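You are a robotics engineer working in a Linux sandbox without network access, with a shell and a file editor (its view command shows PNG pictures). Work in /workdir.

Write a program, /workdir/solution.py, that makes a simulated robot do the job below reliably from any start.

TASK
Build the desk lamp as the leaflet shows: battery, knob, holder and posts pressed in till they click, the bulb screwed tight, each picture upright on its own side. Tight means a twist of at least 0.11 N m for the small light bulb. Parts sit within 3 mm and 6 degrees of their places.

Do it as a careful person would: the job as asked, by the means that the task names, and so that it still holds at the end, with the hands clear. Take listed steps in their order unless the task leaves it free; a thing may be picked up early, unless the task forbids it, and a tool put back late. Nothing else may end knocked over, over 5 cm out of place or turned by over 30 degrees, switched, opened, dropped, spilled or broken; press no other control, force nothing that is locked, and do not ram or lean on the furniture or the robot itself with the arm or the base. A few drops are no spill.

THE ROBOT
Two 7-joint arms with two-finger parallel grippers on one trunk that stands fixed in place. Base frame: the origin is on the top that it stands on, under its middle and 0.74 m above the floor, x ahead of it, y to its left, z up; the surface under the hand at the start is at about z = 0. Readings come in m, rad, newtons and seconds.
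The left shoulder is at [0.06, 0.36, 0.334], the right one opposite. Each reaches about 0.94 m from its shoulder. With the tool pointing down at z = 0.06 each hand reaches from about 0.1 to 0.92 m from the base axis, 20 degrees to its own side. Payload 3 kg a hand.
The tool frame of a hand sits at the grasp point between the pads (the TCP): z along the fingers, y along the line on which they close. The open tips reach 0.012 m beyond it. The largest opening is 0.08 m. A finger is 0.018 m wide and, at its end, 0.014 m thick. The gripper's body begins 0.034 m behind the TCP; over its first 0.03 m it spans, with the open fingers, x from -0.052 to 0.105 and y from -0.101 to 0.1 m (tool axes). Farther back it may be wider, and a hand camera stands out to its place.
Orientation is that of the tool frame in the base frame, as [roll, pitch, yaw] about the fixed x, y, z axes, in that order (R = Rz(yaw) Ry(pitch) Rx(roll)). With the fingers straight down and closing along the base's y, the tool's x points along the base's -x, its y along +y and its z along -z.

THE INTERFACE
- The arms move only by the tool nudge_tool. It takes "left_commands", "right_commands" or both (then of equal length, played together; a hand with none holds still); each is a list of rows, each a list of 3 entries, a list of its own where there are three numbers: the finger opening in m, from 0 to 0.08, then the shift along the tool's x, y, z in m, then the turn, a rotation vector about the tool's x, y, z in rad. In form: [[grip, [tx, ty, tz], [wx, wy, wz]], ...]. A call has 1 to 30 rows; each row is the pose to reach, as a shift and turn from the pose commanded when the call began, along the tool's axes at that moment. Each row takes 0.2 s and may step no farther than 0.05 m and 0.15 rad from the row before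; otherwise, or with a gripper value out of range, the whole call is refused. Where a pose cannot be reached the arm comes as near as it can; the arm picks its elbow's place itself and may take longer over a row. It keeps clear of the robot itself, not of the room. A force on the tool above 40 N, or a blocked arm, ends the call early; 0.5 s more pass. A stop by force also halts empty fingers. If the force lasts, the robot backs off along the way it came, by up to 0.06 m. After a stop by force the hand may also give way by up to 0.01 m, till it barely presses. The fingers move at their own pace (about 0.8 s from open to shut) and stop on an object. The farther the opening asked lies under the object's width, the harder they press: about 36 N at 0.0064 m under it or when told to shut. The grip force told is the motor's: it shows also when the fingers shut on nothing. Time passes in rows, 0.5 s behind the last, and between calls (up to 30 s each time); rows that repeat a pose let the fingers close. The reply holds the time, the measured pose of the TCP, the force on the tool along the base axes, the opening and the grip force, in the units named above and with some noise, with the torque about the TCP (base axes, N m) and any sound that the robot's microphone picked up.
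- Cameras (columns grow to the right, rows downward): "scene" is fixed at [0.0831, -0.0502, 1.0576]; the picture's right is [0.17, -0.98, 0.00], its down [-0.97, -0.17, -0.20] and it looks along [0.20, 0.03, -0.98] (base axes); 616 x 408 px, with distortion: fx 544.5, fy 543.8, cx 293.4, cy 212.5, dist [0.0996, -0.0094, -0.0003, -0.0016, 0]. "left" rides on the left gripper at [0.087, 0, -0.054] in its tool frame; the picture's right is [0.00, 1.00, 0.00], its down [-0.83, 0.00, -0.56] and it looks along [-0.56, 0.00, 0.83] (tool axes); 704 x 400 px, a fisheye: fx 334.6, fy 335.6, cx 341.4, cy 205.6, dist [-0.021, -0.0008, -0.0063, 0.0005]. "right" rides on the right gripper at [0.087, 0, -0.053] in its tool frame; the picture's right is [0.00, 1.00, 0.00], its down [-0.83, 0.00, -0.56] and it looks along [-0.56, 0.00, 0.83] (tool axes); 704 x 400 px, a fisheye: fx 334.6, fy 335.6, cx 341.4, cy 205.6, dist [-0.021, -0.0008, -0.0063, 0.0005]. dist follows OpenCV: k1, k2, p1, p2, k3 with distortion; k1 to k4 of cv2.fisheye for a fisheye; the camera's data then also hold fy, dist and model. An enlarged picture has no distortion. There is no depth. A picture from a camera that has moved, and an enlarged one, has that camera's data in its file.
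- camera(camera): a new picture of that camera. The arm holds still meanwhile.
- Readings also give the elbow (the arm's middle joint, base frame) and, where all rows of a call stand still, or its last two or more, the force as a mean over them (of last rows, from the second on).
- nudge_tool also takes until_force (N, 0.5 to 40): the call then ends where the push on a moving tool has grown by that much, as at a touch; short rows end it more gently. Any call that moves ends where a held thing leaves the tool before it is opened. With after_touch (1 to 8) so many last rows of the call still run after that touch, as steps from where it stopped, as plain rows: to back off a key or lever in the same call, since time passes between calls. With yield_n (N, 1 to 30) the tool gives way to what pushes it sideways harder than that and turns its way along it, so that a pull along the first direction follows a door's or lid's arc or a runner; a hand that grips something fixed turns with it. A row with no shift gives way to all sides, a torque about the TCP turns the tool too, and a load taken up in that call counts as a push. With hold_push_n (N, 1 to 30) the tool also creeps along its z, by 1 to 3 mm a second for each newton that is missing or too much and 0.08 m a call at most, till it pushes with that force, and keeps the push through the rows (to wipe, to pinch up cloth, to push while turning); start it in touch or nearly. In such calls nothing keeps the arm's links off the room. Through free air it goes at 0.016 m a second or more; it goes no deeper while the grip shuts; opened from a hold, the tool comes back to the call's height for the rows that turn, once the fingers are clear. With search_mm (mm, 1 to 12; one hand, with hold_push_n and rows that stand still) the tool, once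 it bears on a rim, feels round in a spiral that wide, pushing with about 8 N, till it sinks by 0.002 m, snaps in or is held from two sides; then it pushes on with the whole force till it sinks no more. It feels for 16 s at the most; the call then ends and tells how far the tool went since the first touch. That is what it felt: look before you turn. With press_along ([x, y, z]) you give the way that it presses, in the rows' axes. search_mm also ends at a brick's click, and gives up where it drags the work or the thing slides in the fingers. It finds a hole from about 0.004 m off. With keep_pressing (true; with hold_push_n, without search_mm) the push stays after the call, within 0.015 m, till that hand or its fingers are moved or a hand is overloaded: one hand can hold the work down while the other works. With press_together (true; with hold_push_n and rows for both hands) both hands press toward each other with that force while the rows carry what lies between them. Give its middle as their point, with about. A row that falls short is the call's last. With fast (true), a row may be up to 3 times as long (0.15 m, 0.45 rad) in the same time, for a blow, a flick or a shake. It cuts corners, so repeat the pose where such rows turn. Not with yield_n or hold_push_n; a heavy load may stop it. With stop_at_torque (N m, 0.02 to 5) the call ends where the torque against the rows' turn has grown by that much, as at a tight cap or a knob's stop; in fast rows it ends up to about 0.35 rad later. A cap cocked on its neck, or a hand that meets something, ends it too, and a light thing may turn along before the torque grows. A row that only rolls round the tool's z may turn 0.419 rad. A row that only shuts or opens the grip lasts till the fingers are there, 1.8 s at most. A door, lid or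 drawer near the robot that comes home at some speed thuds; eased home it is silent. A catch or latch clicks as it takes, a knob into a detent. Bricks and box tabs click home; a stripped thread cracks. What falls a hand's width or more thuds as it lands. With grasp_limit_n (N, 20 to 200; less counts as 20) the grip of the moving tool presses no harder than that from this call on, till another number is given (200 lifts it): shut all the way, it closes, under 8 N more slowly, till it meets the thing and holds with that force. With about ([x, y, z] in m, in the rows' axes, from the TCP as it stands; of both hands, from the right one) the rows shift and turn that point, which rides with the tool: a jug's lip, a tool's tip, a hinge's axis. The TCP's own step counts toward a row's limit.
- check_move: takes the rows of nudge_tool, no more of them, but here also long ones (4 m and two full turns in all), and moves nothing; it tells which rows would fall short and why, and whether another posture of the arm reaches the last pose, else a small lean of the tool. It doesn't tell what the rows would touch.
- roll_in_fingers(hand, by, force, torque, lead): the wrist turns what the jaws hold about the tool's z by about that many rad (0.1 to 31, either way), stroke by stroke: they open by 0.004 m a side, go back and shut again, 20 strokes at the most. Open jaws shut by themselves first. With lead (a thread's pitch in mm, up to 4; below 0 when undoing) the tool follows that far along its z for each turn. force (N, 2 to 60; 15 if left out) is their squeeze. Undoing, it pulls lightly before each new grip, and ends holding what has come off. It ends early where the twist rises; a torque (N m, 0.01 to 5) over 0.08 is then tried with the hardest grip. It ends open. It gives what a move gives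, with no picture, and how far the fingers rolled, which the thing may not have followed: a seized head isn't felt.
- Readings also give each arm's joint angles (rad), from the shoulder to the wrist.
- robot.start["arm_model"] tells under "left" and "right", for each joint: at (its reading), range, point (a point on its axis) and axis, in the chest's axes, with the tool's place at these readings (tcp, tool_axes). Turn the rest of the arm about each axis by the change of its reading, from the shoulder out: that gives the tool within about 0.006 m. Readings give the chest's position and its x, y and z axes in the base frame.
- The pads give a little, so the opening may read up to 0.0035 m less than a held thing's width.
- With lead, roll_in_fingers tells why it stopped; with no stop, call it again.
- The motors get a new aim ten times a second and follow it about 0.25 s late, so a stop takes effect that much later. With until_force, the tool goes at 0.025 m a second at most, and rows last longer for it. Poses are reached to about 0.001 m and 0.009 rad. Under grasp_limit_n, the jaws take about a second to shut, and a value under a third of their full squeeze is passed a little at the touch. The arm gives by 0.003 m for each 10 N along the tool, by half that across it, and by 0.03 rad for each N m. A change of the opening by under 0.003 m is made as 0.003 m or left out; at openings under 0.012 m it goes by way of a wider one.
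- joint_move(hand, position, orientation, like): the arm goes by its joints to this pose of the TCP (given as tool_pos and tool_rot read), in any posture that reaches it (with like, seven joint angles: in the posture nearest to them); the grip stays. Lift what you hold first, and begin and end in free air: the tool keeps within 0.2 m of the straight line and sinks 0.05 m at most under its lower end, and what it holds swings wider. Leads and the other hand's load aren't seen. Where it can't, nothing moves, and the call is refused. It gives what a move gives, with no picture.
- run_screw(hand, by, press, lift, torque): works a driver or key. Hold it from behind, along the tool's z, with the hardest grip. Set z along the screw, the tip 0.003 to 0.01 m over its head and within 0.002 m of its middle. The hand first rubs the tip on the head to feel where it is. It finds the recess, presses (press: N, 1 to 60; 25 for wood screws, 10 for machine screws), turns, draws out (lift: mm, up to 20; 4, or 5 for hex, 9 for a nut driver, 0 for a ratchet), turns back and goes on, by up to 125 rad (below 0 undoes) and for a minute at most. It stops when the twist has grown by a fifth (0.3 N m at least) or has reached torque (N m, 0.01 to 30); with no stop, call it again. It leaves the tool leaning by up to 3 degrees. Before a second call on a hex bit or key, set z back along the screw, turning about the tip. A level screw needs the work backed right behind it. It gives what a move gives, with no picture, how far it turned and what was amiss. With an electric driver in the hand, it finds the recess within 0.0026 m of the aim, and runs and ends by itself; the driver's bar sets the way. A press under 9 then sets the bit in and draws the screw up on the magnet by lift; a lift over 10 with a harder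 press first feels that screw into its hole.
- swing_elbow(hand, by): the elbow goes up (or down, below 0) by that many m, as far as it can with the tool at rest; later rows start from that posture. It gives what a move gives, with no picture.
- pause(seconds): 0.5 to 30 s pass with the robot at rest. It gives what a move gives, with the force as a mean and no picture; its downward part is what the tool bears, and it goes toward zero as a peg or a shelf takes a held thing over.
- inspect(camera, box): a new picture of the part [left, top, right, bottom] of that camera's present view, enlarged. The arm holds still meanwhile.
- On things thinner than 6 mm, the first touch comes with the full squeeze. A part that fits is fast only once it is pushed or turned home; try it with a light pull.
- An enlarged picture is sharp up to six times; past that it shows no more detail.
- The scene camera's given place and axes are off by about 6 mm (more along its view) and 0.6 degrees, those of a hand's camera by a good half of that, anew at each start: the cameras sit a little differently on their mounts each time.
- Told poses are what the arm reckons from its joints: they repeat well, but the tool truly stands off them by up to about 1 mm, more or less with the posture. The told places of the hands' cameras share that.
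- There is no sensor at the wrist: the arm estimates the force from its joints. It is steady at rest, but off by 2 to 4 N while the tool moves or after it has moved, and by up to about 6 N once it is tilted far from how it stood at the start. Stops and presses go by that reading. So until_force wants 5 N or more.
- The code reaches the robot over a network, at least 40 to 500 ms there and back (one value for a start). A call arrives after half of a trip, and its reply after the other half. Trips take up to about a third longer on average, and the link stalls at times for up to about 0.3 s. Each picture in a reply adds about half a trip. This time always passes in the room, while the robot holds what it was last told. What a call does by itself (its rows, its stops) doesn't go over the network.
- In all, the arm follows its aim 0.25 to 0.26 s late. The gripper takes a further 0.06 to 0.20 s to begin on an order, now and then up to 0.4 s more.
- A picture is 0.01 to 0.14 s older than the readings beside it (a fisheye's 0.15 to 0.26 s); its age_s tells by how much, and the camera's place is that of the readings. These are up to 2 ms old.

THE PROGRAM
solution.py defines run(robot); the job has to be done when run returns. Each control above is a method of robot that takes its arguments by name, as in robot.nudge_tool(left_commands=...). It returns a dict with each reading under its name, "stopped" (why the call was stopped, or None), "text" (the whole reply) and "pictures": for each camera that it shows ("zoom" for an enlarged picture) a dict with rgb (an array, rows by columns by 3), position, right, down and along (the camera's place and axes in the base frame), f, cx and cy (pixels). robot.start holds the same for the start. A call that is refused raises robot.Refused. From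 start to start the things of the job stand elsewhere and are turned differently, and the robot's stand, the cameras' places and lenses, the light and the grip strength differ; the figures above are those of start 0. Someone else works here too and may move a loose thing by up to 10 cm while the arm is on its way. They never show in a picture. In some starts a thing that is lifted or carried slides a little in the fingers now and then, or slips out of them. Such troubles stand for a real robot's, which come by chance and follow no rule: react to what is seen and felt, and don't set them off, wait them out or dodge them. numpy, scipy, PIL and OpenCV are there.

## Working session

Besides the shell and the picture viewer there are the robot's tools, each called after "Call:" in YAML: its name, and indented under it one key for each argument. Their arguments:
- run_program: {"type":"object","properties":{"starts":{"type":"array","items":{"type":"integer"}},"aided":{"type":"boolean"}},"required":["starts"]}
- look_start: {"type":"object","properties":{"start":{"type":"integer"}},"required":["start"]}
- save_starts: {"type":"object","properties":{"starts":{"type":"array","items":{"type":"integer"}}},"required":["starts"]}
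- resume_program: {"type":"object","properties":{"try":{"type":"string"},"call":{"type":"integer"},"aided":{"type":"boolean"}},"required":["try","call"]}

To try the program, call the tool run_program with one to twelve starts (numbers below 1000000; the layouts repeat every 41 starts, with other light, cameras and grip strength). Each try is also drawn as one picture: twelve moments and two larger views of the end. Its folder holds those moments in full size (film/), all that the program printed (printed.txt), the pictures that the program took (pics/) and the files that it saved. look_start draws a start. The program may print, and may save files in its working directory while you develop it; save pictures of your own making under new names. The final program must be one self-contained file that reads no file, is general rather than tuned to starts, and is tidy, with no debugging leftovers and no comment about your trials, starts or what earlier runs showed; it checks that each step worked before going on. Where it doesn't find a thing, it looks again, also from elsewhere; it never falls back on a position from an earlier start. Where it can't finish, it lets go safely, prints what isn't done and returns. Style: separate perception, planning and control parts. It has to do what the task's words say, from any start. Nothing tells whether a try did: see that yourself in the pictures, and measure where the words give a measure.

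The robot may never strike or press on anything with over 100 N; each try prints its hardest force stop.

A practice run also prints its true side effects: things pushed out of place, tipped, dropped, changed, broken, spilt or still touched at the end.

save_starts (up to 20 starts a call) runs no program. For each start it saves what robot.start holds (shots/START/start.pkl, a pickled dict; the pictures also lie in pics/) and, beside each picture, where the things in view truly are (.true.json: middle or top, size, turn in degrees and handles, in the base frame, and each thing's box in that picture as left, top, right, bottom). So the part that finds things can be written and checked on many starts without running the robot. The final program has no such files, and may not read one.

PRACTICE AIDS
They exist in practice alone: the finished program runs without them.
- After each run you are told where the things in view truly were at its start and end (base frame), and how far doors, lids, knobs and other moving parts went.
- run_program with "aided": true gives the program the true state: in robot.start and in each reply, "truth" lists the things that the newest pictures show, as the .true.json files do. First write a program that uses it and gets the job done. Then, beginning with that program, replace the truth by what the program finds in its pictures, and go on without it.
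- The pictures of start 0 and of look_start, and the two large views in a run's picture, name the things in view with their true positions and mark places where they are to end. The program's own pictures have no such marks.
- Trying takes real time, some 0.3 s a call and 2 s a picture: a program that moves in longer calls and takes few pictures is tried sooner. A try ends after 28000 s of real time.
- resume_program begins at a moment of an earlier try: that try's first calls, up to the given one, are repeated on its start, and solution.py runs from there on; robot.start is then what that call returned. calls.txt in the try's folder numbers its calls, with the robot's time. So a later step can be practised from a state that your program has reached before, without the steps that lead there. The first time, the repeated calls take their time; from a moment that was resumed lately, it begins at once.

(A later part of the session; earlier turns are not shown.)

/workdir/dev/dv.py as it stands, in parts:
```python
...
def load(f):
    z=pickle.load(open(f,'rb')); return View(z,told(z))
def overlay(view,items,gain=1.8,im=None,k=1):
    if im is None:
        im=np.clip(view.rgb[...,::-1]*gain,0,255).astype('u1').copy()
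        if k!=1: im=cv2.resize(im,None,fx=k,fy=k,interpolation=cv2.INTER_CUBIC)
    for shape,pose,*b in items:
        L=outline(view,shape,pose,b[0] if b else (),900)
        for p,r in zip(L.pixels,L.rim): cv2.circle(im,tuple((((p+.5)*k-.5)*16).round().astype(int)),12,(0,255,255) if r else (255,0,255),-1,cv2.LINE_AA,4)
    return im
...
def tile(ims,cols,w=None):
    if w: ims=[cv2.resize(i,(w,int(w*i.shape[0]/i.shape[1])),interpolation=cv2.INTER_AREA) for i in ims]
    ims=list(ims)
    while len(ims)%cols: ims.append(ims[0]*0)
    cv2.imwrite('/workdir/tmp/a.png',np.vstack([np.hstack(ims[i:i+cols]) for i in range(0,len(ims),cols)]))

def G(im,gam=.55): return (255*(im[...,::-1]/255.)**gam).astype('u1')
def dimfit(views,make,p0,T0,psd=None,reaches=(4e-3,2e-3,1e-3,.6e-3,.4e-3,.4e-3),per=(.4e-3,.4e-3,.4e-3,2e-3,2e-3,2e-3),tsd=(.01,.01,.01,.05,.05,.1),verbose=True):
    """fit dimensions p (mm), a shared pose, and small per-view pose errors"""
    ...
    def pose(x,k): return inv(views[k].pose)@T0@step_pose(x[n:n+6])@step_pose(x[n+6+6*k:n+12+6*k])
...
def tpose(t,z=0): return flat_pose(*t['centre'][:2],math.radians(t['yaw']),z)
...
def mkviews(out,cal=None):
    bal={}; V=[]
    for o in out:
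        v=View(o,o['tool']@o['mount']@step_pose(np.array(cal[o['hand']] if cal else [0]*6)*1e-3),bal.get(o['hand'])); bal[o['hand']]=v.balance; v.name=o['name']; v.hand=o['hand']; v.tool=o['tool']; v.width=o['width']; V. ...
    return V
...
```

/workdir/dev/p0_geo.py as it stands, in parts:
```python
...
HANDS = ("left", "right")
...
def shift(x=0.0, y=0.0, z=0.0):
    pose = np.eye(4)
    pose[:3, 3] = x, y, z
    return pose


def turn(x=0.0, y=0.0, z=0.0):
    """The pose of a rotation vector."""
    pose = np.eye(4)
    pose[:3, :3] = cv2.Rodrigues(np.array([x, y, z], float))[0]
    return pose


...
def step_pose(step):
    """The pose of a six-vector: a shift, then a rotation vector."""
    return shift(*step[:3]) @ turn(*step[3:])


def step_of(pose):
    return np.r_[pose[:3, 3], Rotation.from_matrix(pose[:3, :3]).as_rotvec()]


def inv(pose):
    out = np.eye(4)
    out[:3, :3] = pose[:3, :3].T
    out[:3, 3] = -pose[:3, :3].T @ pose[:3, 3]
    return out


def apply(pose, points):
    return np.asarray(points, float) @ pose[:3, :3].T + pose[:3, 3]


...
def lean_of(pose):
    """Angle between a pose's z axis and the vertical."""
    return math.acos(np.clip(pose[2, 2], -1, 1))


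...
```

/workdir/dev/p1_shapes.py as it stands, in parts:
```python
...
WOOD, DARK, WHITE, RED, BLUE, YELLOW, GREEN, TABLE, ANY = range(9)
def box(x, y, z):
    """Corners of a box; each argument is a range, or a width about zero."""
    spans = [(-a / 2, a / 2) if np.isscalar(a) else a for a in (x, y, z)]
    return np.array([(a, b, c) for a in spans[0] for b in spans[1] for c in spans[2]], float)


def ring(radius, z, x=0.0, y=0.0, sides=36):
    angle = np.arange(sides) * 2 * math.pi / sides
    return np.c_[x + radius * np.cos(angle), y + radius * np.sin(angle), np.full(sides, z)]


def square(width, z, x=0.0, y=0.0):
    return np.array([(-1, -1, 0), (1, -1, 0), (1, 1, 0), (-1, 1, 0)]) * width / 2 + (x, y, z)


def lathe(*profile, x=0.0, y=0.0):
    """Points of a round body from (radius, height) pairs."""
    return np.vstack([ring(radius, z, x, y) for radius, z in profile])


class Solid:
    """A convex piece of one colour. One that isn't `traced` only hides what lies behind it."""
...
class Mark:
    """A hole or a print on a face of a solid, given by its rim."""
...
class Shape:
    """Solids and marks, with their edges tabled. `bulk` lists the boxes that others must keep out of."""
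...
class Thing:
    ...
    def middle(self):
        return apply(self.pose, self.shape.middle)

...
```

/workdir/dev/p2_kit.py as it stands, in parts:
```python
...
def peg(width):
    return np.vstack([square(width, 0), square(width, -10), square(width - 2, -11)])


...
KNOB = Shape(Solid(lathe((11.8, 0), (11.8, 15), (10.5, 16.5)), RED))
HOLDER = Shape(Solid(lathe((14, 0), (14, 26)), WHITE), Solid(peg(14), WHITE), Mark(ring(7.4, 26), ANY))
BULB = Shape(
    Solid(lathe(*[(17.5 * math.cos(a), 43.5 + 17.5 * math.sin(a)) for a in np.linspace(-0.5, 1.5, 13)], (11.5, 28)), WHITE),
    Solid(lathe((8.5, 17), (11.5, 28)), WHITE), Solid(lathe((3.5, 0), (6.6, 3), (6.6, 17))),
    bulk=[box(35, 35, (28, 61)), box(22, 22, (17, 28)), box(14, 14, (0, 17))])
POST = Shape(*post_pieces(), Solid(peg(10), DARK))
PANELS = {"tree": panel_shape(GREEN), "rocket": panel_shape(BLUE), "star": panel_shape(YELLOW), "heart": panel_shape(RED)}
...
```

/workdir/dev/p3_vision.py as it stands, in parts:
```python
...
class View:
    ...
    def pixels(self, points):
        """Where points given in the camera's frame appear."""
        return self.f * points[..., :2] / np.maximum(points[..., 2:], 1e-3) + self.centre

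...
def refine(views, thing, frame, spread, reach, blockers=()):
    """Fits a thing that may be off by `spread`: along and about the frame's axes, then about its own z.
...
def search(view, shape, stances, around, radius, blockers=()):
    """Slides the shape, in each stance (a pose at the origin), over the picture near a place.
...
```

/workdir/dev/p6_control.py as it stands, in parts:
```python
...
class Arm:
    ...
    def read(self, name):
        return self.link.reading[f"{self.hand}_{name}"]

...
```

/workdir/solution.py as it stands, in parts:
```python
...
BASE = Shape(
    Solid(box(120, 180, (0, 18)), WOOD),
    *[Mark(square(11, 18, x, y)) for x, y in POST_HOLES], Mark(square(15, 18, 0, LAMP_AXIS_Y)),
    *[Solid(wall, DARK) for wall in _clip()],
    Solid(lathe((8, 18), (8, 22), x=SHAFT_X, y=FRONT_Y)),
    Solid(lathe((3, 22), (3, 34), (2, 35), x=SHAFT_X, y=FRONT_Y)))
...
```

View /workdir/tmp/a.png

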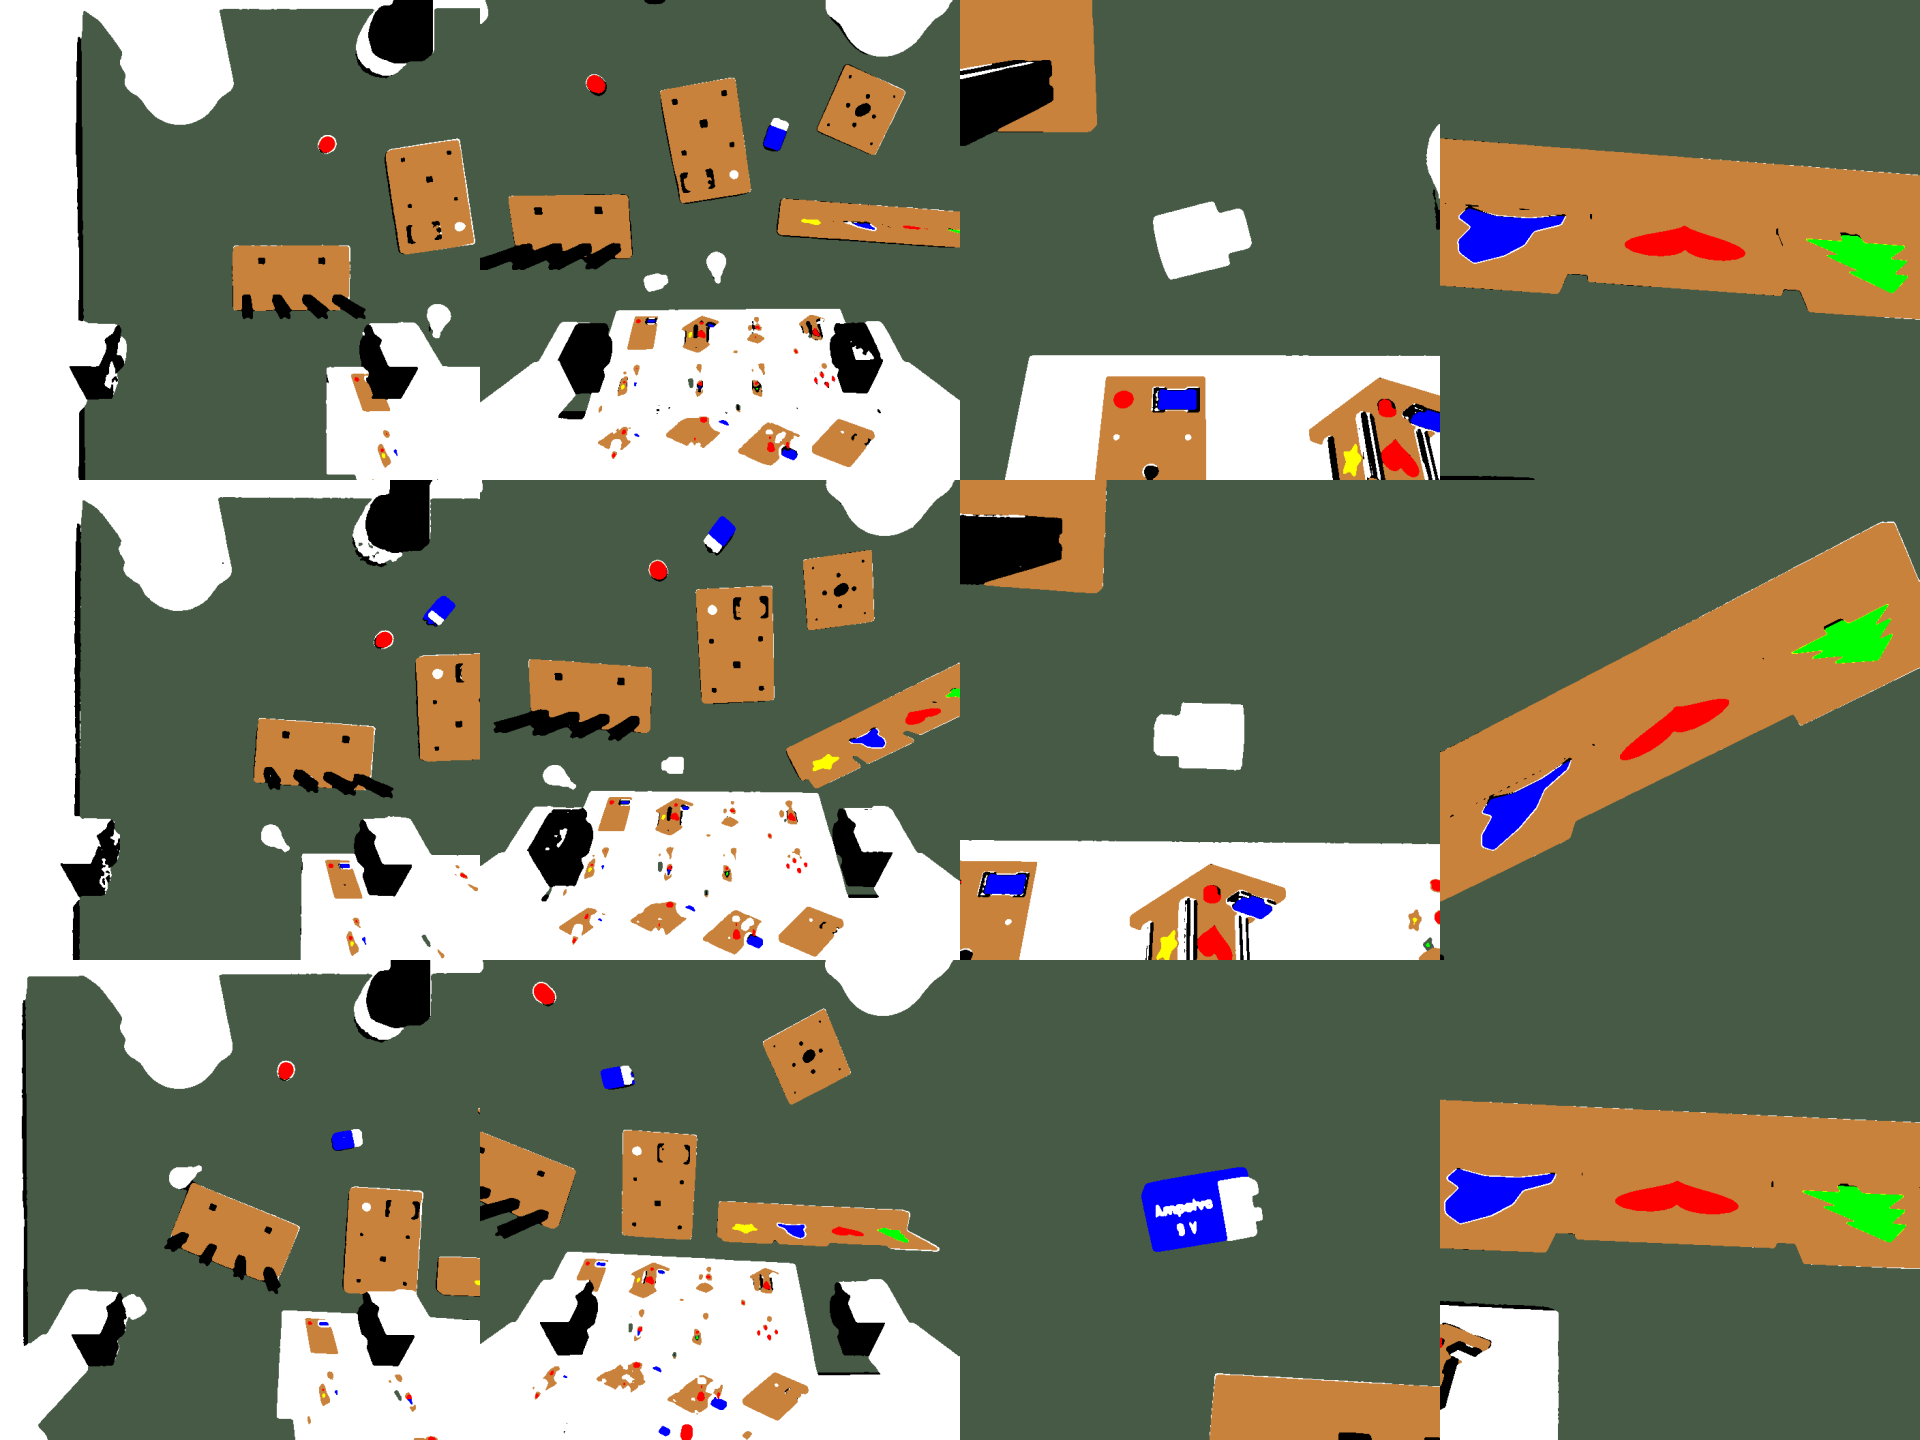

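```bash
cd /workdir; cat >> dev/dv.py <<'E'
from scipy.optimize import least_squares
def calib(views,B):
    Ps=[]
    for v in views:
        P,m=refine([v],Thing(BASE,B),B,(.01,.01,.01,.03,.03,.03,0),8e-3); Ps.append(inv(v.pose)@P)
    def res(x):
        r=[step_of(inv(B@step_pose(x[6:]))@v.pose@step_pose(x[:6])@P)/(.2e-3,.2e-3,.3e-3,1.5e-3,1.5e-3,.7e-3) for v,P in zip(views,Ps)]
        return np.r_[np.concatenate(r),x/(3e-3,3e-3,4e-3,7e-3,7e-3,7e-3,.02,.02,.4e-3,1.5e-3,1.5e-3,.1)]
    s=least_squares(res,np.zeros(12),x_scale=1e-3); return s.x*1e3,np.sqrt(np.mean(s.fun**2))
def start_views(s):
    import os
    f=f'/workdir/runs/008_start{s}/views.pkl' if s!=12 else '/workdir/runs/007_start12/views.pkl'
    out,T=pickle.load(open(f,'rb')); c=f'/workdir/tmp/cal{s}.json'
    if not os.path.exists(c):
        V=mkviews(out); cal={}
        for h in HANDS:
            x,r=calib([v for v in V if v.hand==h and v.name=='base'],tpose(T['lamp base'])); cal[h]=list(x[:6]); print(s,h,x,'%.2f'%r)
        json.dump(cal,open(c,'w'))
    return mkviews(out,json.load(open(c))),T
E
rm -f tmp/cal*.json; cat > tmp/t.py <<'E'
exec(open('/workdir/dev/dv.py').read())
def holder(r,l,pw,pl,ch,br): return Shape(Solid(lathe((r,0),(r,l)),WHITE),Solid(np.vstack([square(pw,0),square(pw,-pl+ch),square(pw-2*ch,-pl)]),WHITE),Mark(ring(br,l),ANY))
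def bulb(R,r0,z0,r1,z1,rc,ze,r2,z2):
    a=np.linspace(-.3,math.pi/2-.05,14)
    return Shape(Solid(lathe(*[(R*math.cos(b),43.5+R*math.sin(b)) for b in a],(r1,z1),(r2,z2)),WHITE),Solid(lathe((r0,z0),(r1,z1)),WHITE),Solid(lathe((rc-3,ze),(rc,ze+2.5),(rc,z0))))
ims=[]
for s in (1,2,3,4,5,6,7,9,10,12):
    V,T=start_views(s)
    for v in V:
        if v.name=='bulb holder': S,rest,mk,p0=HOLDER,shift(z=.014)@turn(y=math.pi/2),holder,[14,26,14,11,1,7.4]
        elif v.name=='small light bulb': S,rest,mk,p0=BULB,shift(z=.0175)@turn(y=math.radians(75))@shift(z=-.0435),bulb,[17.5,8.5,17,11.5,28,6.6,0,14.5,33]
        else: continue
        t=time.time(); f=search(v,S,[turn(z=a)@rest for a in np.arange(24)*math.pi/12],T[v.name]['centre'],.03); t=time.time()-t
        th=Thing(S,f[0][1]); P,m=refine([v],th,shift(*th.middle),(.01,.01,.001,.02,.02,.3,.5*(S is HOLDER)),3e-3)
        print(s,v.name,'%.2fs %.2f m %.2f'%(t,f[0][0],m),'z',Thing(S,P).middle[2]*1e3,'tilt',np.degrees(lean_of(P)),'roll',np.degrees(math.atan2(P[2,1],-P[2,0])),end=' ')
        S2,Ps,B=dimfit([v],mk,p0,P,tsd=(1e-3,)*3+(.02,)*3,reaches=(1.5e-3,1e-3,.6e-3,.5e-3),verbose=False,psd=[.3]+[1]*(len(p0)-1)) if 0 else (S,[inv(v.pose)@P],0)
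        print()
        im=overlay(v,[(S2,Ps[0])],im=G(v.rgb).copy()); c=v.pixels(apply(Ps[0],S.middle)); r=int(v.f*.04/Ps[0][2,3])
        ims.append(cv2.resize(cv2.getRectSubPix(im,(2*r,2*r),tuple(c)),(380,380)))
tile(ims,5)
E
time python3 tmp/t.py
```

```text
1 left [-0.63  1.16 -8.47 -1.33 -3.56  2.64  0.34  0.12  0.22  0.42  0.35 -1.64] 0.62
1 right [-0.59  2.88 -0.77 -8.02 -2.69  4.08  0.59  0.69  0.4   1.12  0.76 -7.71] 0.62
1 bulb holder 0.06s 0.96 m 0.88 z 14.698760613845337 tilt 90.19319608827571 roll -0.3350301682153306 
1 small light bulb 0.06s 0.94 m 0.70 z 13.82660346887348 tilt 74.70818981923279 roll 0.015293535267177074 
2 left [-0.51  0.34  1.15  2.45  3.45  3.94  0.18  0.81  0.31  1.51 -0.51  1.45] 0.71
2 right [-4.08 -3.14  7.61 -3.06  0.88  0.8  -0.04 -0.55 -0.05  0.16  0.54  4.8 ] 0.72
2 bulb holder 0.06s 0.91 m 0.87 z 14.242781644602895 tilt 89.8892317011347 roll 0.14762551175242866 
3 left [ 1.38 -2.39 -1.92 -2.86 -5.28 -4.69  0.14  0.81 -0.4   0.29  0.04 -5.47] 0.48
3 right [ 1.61 -1.86  4.91  6.83 -2.97  5.31 -1.19  0.46  0.08  0.6   1.74 -5.88] 0.59
3 bulb holder 0.06s 0.87 m 0.86 z 14.569088647888275 tilt 89.85024457293339 roll 0.7145318847234505 
3 small light bulb 0.05s 0.96 m 0.68 z 14.145803954872559 tilt 74.54866006761544 roll 0.07681970611113641 
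4 left [  2.85   1.81   1.78   0.37  -2.4    3.01  -0.36  -0.17   0.    -0.21  -0.42 -12.01] 0.59
4 right [ 0.42 -1.84 -1.28  3.93  1.83 -4.94  0.01 -0.47  0.01 -0.32 -0.25 -4.82] 0.54
4 bulb holder 0.06s 0.95 m 0.91 z 14.419511043331276 tilt 90.01194526965229 roll 0.1976368748199122 
4 small light bulb 0.05s 0.96 m 0.71 z 13.947192743112725 tilt 74.71972530946884 roll -0.09678418797852331 
5 left [ 1.17 -2.58 -1.27  5.13 -3.35  7.89 -1.38 -0.49  0.   -0.7   0.9   0.28] 0.81
5 right [ 1.18  1.26  6.04 -1.77 -2.19  2.44 -0.01 -1.12 -0.19 -0.16 -0.97  2.6 ] 0.54
5 bulb holder 0.06s 0.94 m 0.84 z 14.063218140060211 tilt 89.9847954779889 roll 0.03138451449254832 
5 small light bulb 0.05s 0.92 m 0.67 z 13.637874933349865 tilt 74.96986606787657 roll 0.05270456818615211 
6 left [-0.16  1.4   0.2  -4.8  -0.99 -2.05  0.17  0.41  0.08  0.95  0.18  5.85] 0.59
6 right [-1.43 -1.77  9.96  1.17  0.43  0.2   0.69  0.28 -0.05  0.92 -0.1   2.36] 0.55
6 bulb holder 0.06s 0.92 m 0.88 z 14.545190551348346 tilt 90.05066888149611 roll 0.11252672998183916 
7 left [-0.03 -2.61 -3.3   2.26 -0.45 -4.27 -0.15  0.35 -0.11  0.77  0.05 -4.36] 0.77
7 right [-3.73 -1.76  1.23 -2.3  -0.55  2.27  0.41 -0.12 -0.02 -0.01  0.43 -2.85] 0.65
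7 small light bulb 0.05s 0.89 m 0.70 z 14.341641302469093 tilt 74.74016675210933 roll -0.019489143766197325 
7 bulb holder 0.05s 0.86 m 0.91 z 14.820312150924634 tilt 89.78995135814777 roll 0.7319820283397487 
9 left [ 1.3   1.98  3.45  4.92  2.94  2.98 -0.11  0.51 -0.13  0.55  0.1  -0.82] 0.49
9 right [ 3.4  -2.32 -0.21  3.92  1.76  2.05 -0.23  0.05 -0.06 -0.1   0.24 -2.74] 0.51
9 small light bulb 0.05s 0.96 m 0.69 z 14.070421006259432 tilt 74.79970815023643 roll -0.035297049283219965 
9 bulb holder 0.06s 0.96 m 0.85 z 14.391724757319992 tilt 89.90959316469316 roll 0.47143861326058817 
10 left [-1.99 -1.14  4.17 -5.06 -2.94  2.35  0.02  0.35  0.19  0.48  0.97  3.77] 0.56
10 right [ 3.3  -0.24 -3.59 -6.3   3.9   2.11 -0.47  0.07  0.21  0.11  0.84  2.84] 0.74
10 bulb holder 0.05s 0.86 m 0.87 z 14.533451330359254 tilt 90.06725121138744 roll 0.38297330890945686 
12 left [ 3.26 -0.74  2.24  4.44  0.07  0.79  0.15  0.33  0.18 -0.03  1.03  3.6 ] 0.57
12 right [-1.67  2.59 -0.32 -2.43 -2.07  7.34 -0.35 -0.58  0.02  1.29  2.13  3.61] 0.62
12 bulb holder 0.05s 0.91 m 0.81 z 14.571377015464819 tilt 90.08296268563441 roll -0.1212187795375017 
12 small light bulb 0.05s 0.96 m 0.72 z 13.71676222771073 tilt 74.40166490249104 roll -0.01981177749289816 
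real	0m7.250s
user	0m7.715s
sys	0m0.579s
```

View /workdir/tmp/a.png

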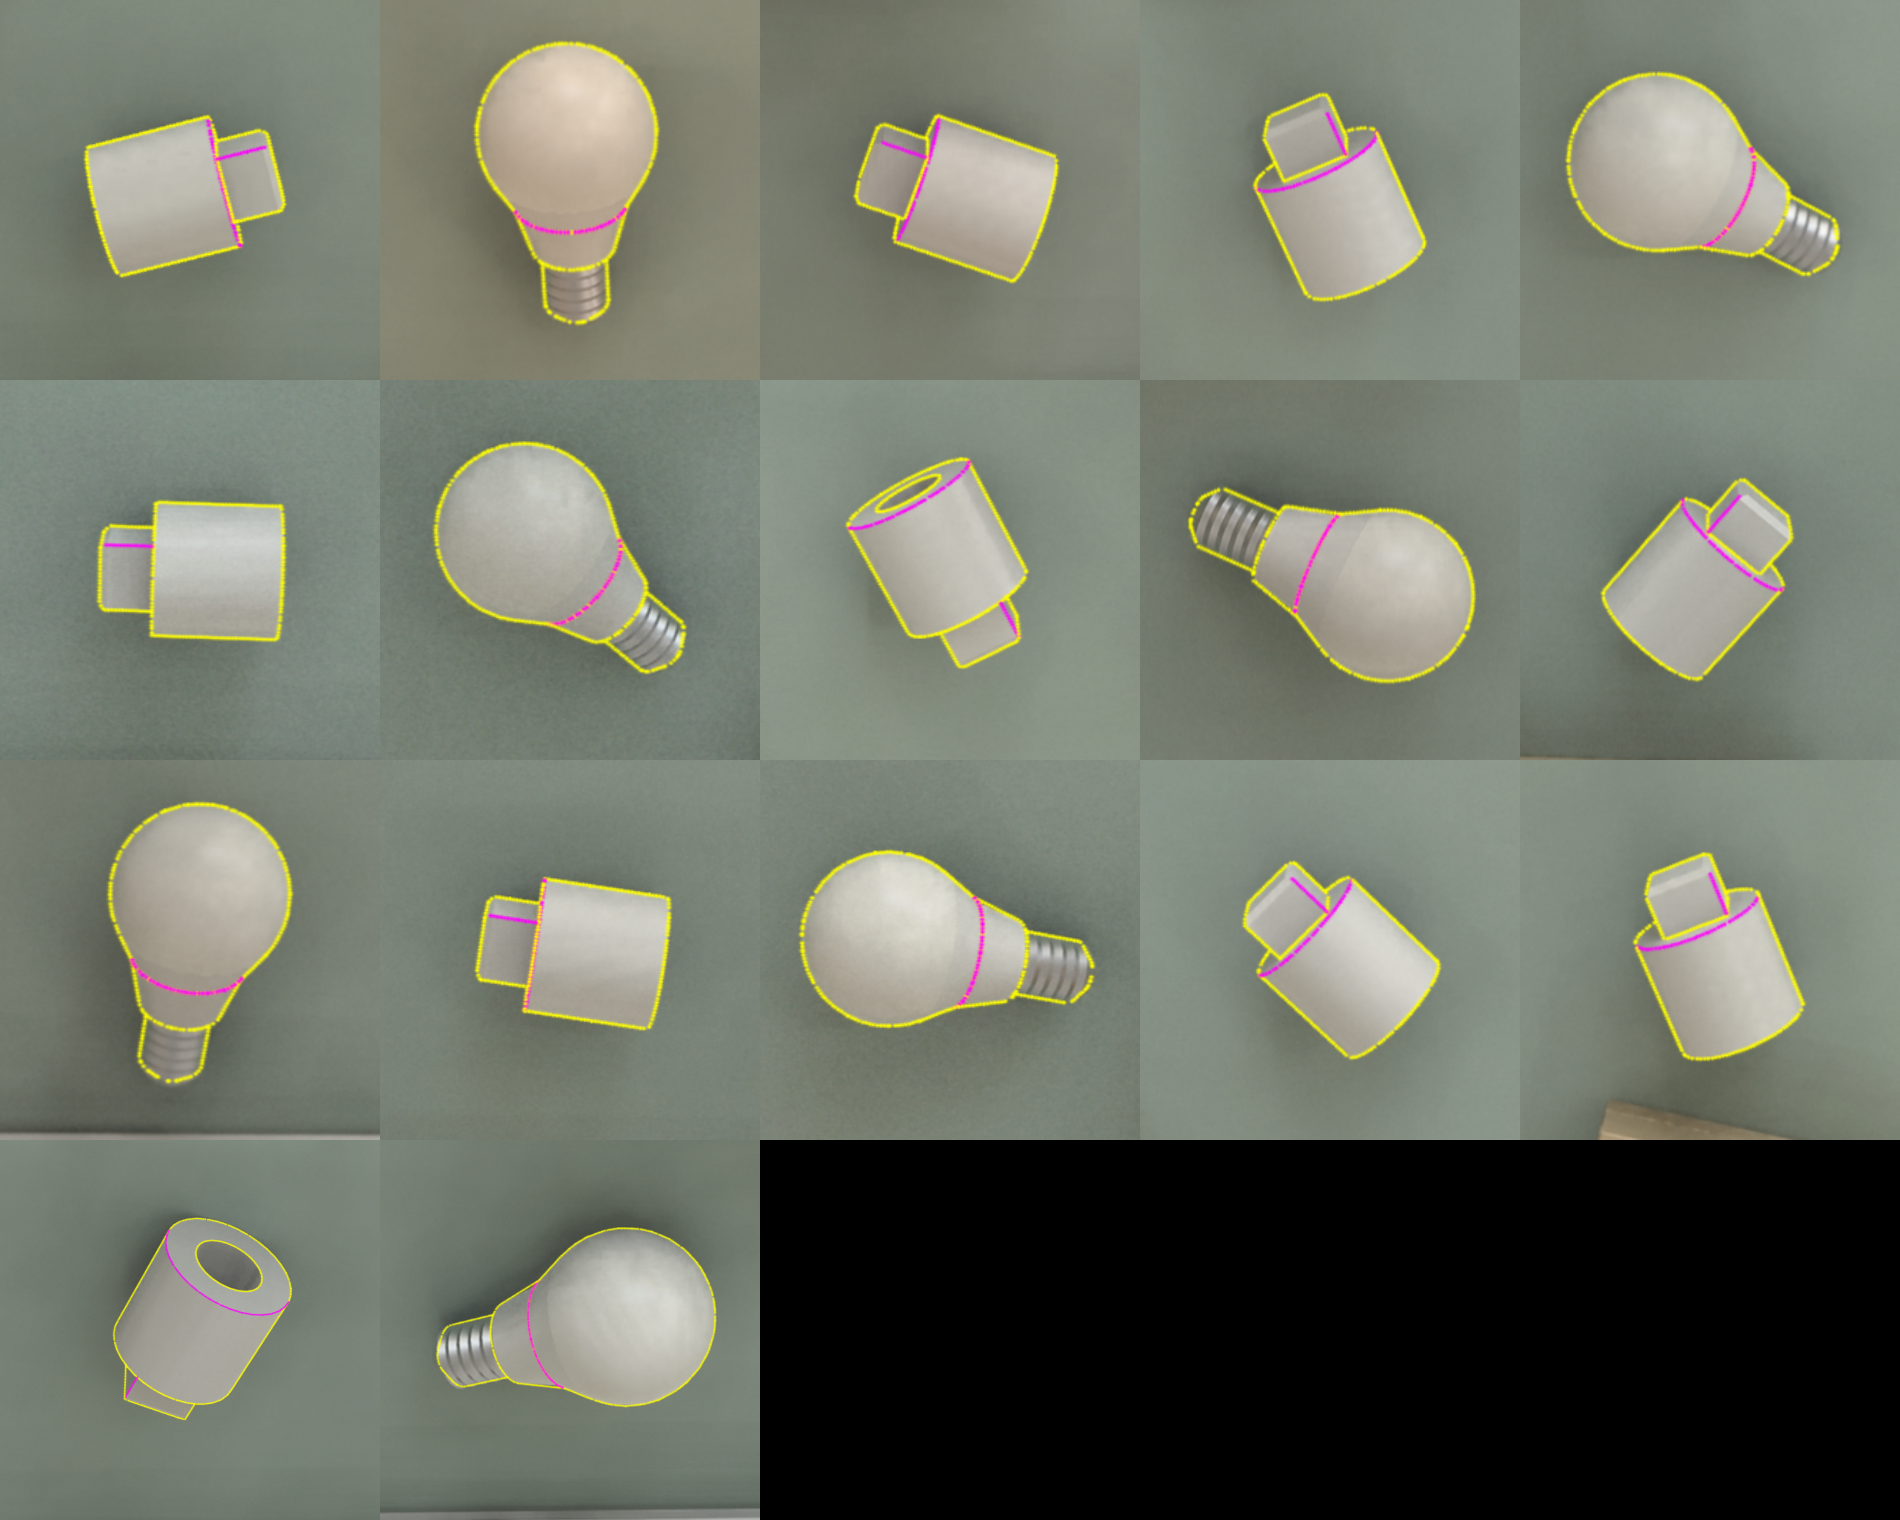

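```bash
cd /workdir; cat > tmp/t.py <<'E'
exec(open('/workdir/dev/dv.py').read())
V,T=start_views(12)
bal=V[0].balance
def L(n): v=load(f'runs/003_start0/{n}.pkl'); return v
T0={t['name']:t for t in json.load(open(glob.glob('shots/0/pics/*scene.true.json')[0]))['things']}
def holder(r,l,pw,pl,ch,br): return Shape(Solid(lathe((r,0),(r,l)),WHITE),Solid(np.vstack([square(pw,0),square(pw,-pl+ch),square(pw-2*ch,-pl)]),WHITE),Mark(ring(br,l),ANY))
def bulb(R,r0,z0,r1,rc,ze,r2,z3):
    a=np.linspace(-.3,math.pi/2-.05,14)
    return Shape(Solid(lathe(*[(R*math.cos(b),43.5+R*math.sin(b)) for b in a],(r2,24)),WHITE),Solid(lathe((r0,z0),(r1,34)),WHITE),Solid(lathe((rc-3,ze),(rc,z3),(rc,z0+1))))
ims=[]
for S,rest,mk,p0,sets in ((HOLDER,shift(z=.014)@turn(y=math.pi/2),holder,[14,26,14,11,1,7.4],[([L('holder_obl'),L('holder_top')],T0['bulb holder']),([V[10]],T['bulb holder'])]),
   (BULB,shift(z=.0175)@turn(y=math.radians(75))@shift(z=-.0435),bulb,[17.5,8.5,17,13.1,6.6,0,9.5,3],[([L('bulb_obl'),L('bulb_top')],T0['small light bulb']),([V[11]],T['small light bulb'])])):
  for vs,t in sets:
    f=search(vs[-1],S,[turn(z=a)@rest for a in np.arange(24)*math.pi/12],t['centre'],.03)
    S2,Ps,B=dimfit(vs,mk,p0,f[0][1],psd=[.01]+[1]*(len(p0)-1),per=(2e-3,)*3+(5e-3,)*3,reaches=(6e-3,4e-3,2e-3,1e-3,.6e-3,.4e-3,.4e-3))
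    ims+=[overlay(vs[0],[(S2,Ps[0])],im=G(vs[0].rgb).copy())]
def panel(w,t,h): return Shape(Solid(box(w,t,(25,h)),WOOD))
t=T['blue rocket panel']; vs=V[27:31]
S2,Ps,B=dimfit(vs,panel,[71,3,109],tpose(t,.004),reaches=(3e-3,2e-3,1e-3,.6e-3,.4e-3))
ims+=[overlay(vs[k],[(S2,Ps[k])],im=G(vs[k].rgb).copy()) for k in (0,1,3)]
def rack(l,w,h): return Shape(Solid(box(l,w,(0,h)),WOOD))
vs=V[37:40]+V[20:21]; S2,Ps,B=dimfit(vs,rack,[332,60,20],tpose(T['panel stand']))
ims+=[overlay(vs[k],[(S2,Ps[k])],im=G(vs[k].rgb).copy()) for k in (0,)]
tile(ims,4,490)
E
time python3 tmp/t.py
```

```text
p [14.   25.97 14.02 11.01  1.34  7.4 ] +- [0.01 0.04 0.04 0.05 0.08 1.  ]
pose [-1.42  0.23 -0.12 33.42  4.34 -1.96] +- [1.43 1.4  1.4  3.64 4.29 4.67]
[[-0.05  0.   -0.38  0.34 -0.1  -0.05]
 [-0.01  0.01  0.38 -0.01  0.15  0.04]]
p [14.   25.96 13.98 11.37  1.65  7.31] +- [0.01 0.07 0.08 0.41 0.47 0.04]
pose [ -1.21  -0.18   0.74 -79.16   3.94  -4.42] +- [1.99 1.97 1.98 5.13 5.3  7.51]
[[-0.05 -0.01  0.03 -0.79  0.04 -0.01]]
p [17.5   8.22 17.38 12.61  5.33  0.36  9.5   4.48] +- [0.01 0.06 0.06 0.13 0.04 0.1  0.07 0.23]
pose [ -1.03  -3.07  -0.13 -68.42  20.    -6.21] +- [ 1.46  1.4   1.4   3.75  7.05 15.37]
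[[-0.22 -0.01 -0.32  1.32  0.99 -1.11]
 [ 0.18 -0.11  0.3  -2.01 -0.79  1.1 ]]
p [17.5   8.57 17.43 12.21  6.78  0.31  9.52  2.38] +- [0.01 0.09 0.17 0.16 0.05 0.47 0.12 0.43]
pose [  0.42   0.52  -0.3   17.02 -10.25  -1.6 ] +- [ 2.06  2.03  1.97 12.32 14.07 24.27]
[[ 0.02  0.02 -0.01  0.17 -0.1  -0.  ]]
p [ 71.53   1.54 108.67] +- [0.11 0.04 0.18]
pose [ 0.28  0.24  0.71 -4.38 -4.14 -4.18] +- [0.24 0.22 0.42 1.34 1.41 1.14]
[[-0.29  0.49 -0.14 -2.74 -1.33 -2.86]
 [ 0.04  0.17  0.07  0.61  0.55  1.5 ]
 [ 0.15  0.4   0.13 -0.73  0.5   1.44]
 [ 0.1  -1.05 -0.06  2.85  0.27 -0.09]]
p [332.65  60.31  20.37] +- [0.38 0.09 0.26]
pose [ -0.1    0.36  -0.99 -19.01  -1.61  -4.36] +- [0.22 0.21 0.51 2.52 1.46 1.04]
[[ 0.13  0.59 -0.25 -2.23  1.49 -1.01]
 [-0.26 -0.07 -0.19  1.04 -1.41  0.25]
 [ 0.31 -0.54  0.62  0.48 -0.17  1.39]
 [-0.18  0.02 -0.18  0.68  0.09 -0.64]]
real	0m7.920s
user	0m10.384s
sys	0m0.310s
```

View /workdir/tmp/a.png

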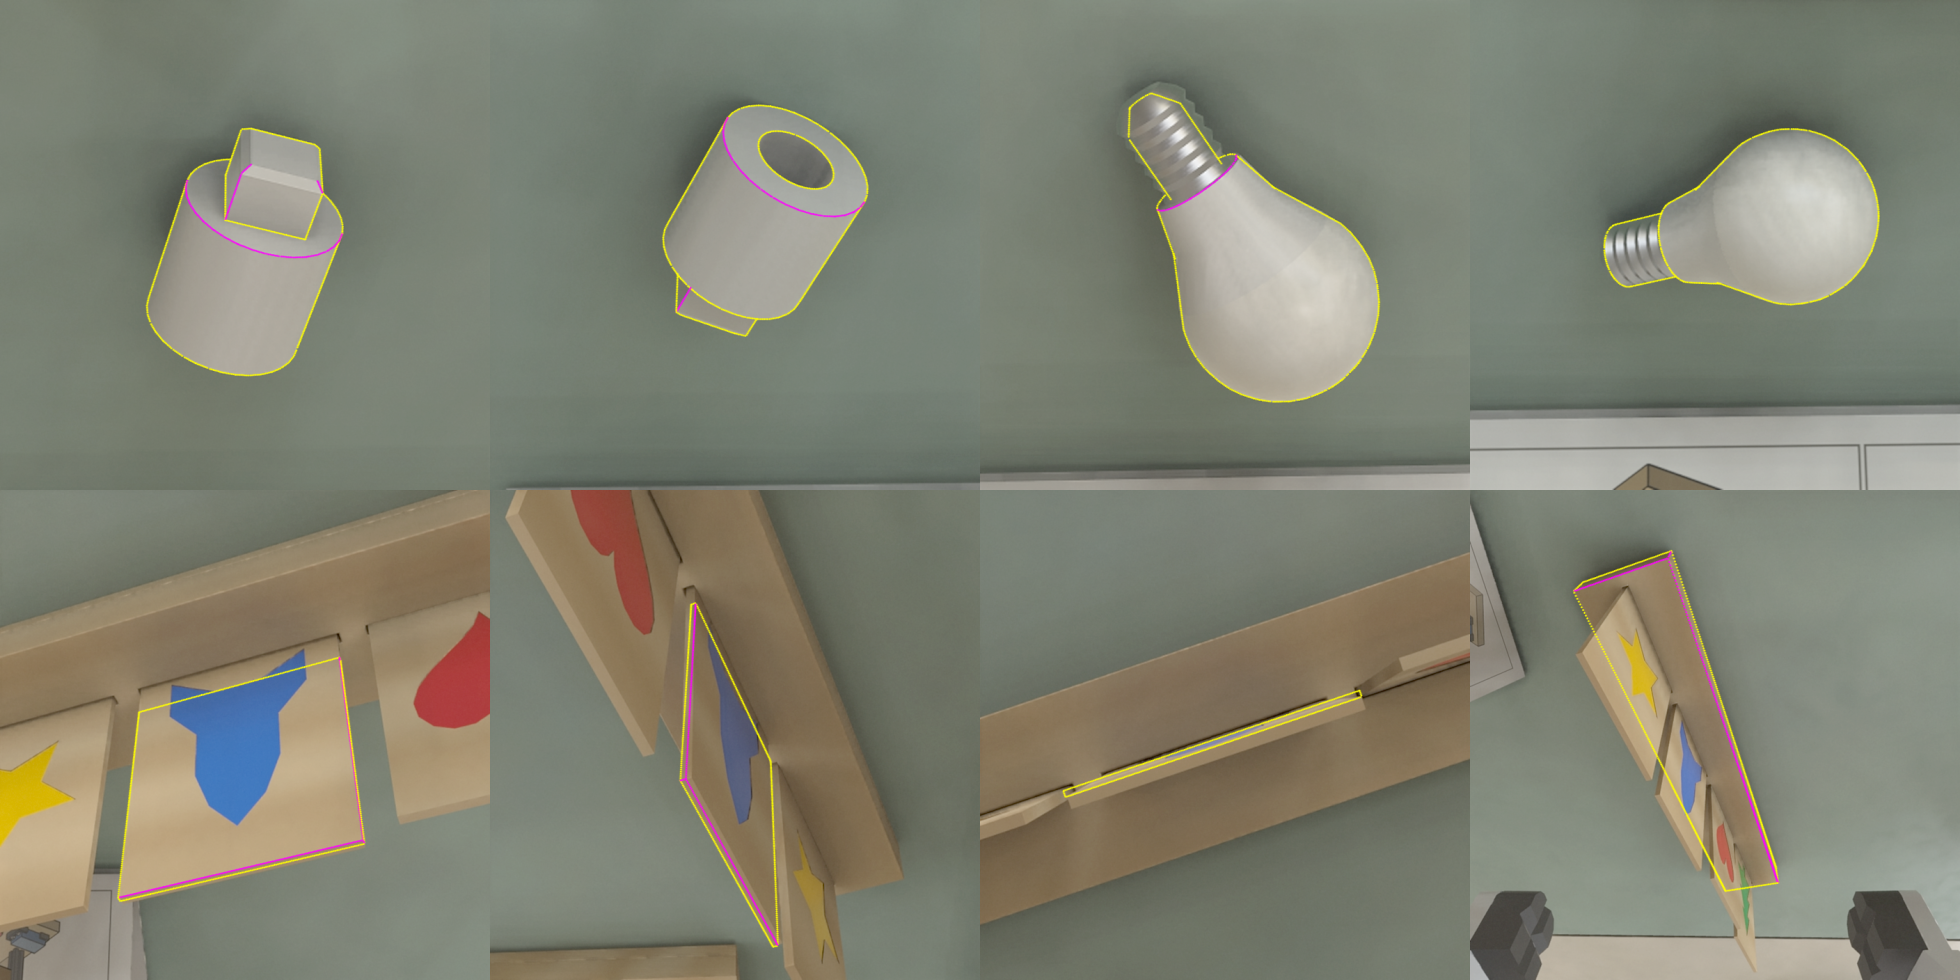

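```bash
cd /workdir; python3 - <<'E'
s=open('dev/p2_kit.py').read()
a=s.index('BULB = Shape('); b=s.index('POST = Shape(')
s=s[:a]+'''BULB = Shape(
    Solid(lathe(*[(17.5 * math.cos(a), 43.5 + 17.5 * math.sin(a)) for a in np.linspace(-0.35, 1.5, 13)], (9.4, 24)), WHITE),
    Solid(lathe((8.4, 17.4), (12.4, 34)), WHITE), Solid(lathe((3.7, 0), (6.7, 3), (6.7, 18))),
    bulk=[box(35, 35, (28, 61)), box(22, 22, (17, 28)), box(14, 14, (0, 17))])
'''+s[b:]
s=s.replace("square(width, -10), square(width - 2, -11)","square(width, -9.6), square(width - 2.8, -11)").replace("ring(7.4, 26)","ring(7.3, 26)")
open('dev/p2_kit.py','w').write(s)
E
cat > tmp/t.py <<'E'
exec(open('/workdir/dev/dv.py').read())
ims=[]
def leaf(w,d,h,t): return Shape(Solid([(x,y,z) for x in(-w/2,w/2) for y,z in((0,t),(3,0),(d,h),(d+3,h-t))],WHITE))
FINGER=Shape(Solid([(x,y,z) for x in(-10.5,10.5) for y,z in((-.5,13),(16,13),(-.5,-12),(31,-30),(33,-50),(8,-50))]))
for s in (12,4):
  V,T=start_views(s); t=T['lamp leaflet']
  vs=[v for v in V if v.name=='survey']
  for v in vs: v.hands=[Thing(FINGER,v.tool@turn(z=a)@shift(y=v.width/2)) for a in(0,math.pi)]
  S2,Ps,B=dimfit(vs,leaf,[420,185,265,2],tpose(t)@shift(y=-.0965),psd=[3,10,.1,2],reaches=(10e-3,6e-3,3e-3,2e-3,1e-3))
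  ims+=[overlay(vs[k],[(S2,Ps[k])],im=G(vs[k].rgb).copy()) for k in (0,1,3)]
  for k,j in ((0,-3),(1,-2),(3,-1)):
    v=vs[k]; H=v.hands; v.hands=[]; overlay(v,[(h.shape,inv(v.pose)@h.pose) for h in H],im=ims[j])
tile(ims,3,640)
E
time python3 tmp/t.py
```

```text
p [419.89 179.08 265.    -1.48] +- [0.45 8.87 0.1  1.15]
pose [-0.25  0.29  6.97 69.03 -0.35  7.37] +- [ 0.23  0.43  1.35 23.39  1.91  1.58]
[[ 0.11 -0.11 -0.05  0.    0.09 -0.22]
 [-0.34  0.05 -0.08 -0.14  0.72 -1.21]
 [-0.05 -0.21 -0.09  0.21  0.29  0.4 ]
 [ 0.27  0.28  0.23  0.05 -1.11  1.03]]
p [419.   179.75 265.    -2.16] +- [0.44 8.85 0.1  1.08]
pose [ 1.42 -1.78  9.24 67.95 -0.79  7.15] +- [ 0.23  0.36  1.2  23.36  1.71  1.46]
[[ 0.03 -0.36 -0.13 -0.07  0.23 -0.09]
 [-0.2  -0.69 -0.14  0.04 -1.04  3.52]
 [-0.03  0.1   0.03  0.01  0.37 -1.1 ]
 [ 0.19  0.95  0.26  0.14  0.43 -2.33]]
real	0m1.447s
user	0m2.077s
sys	0m0.180s
```

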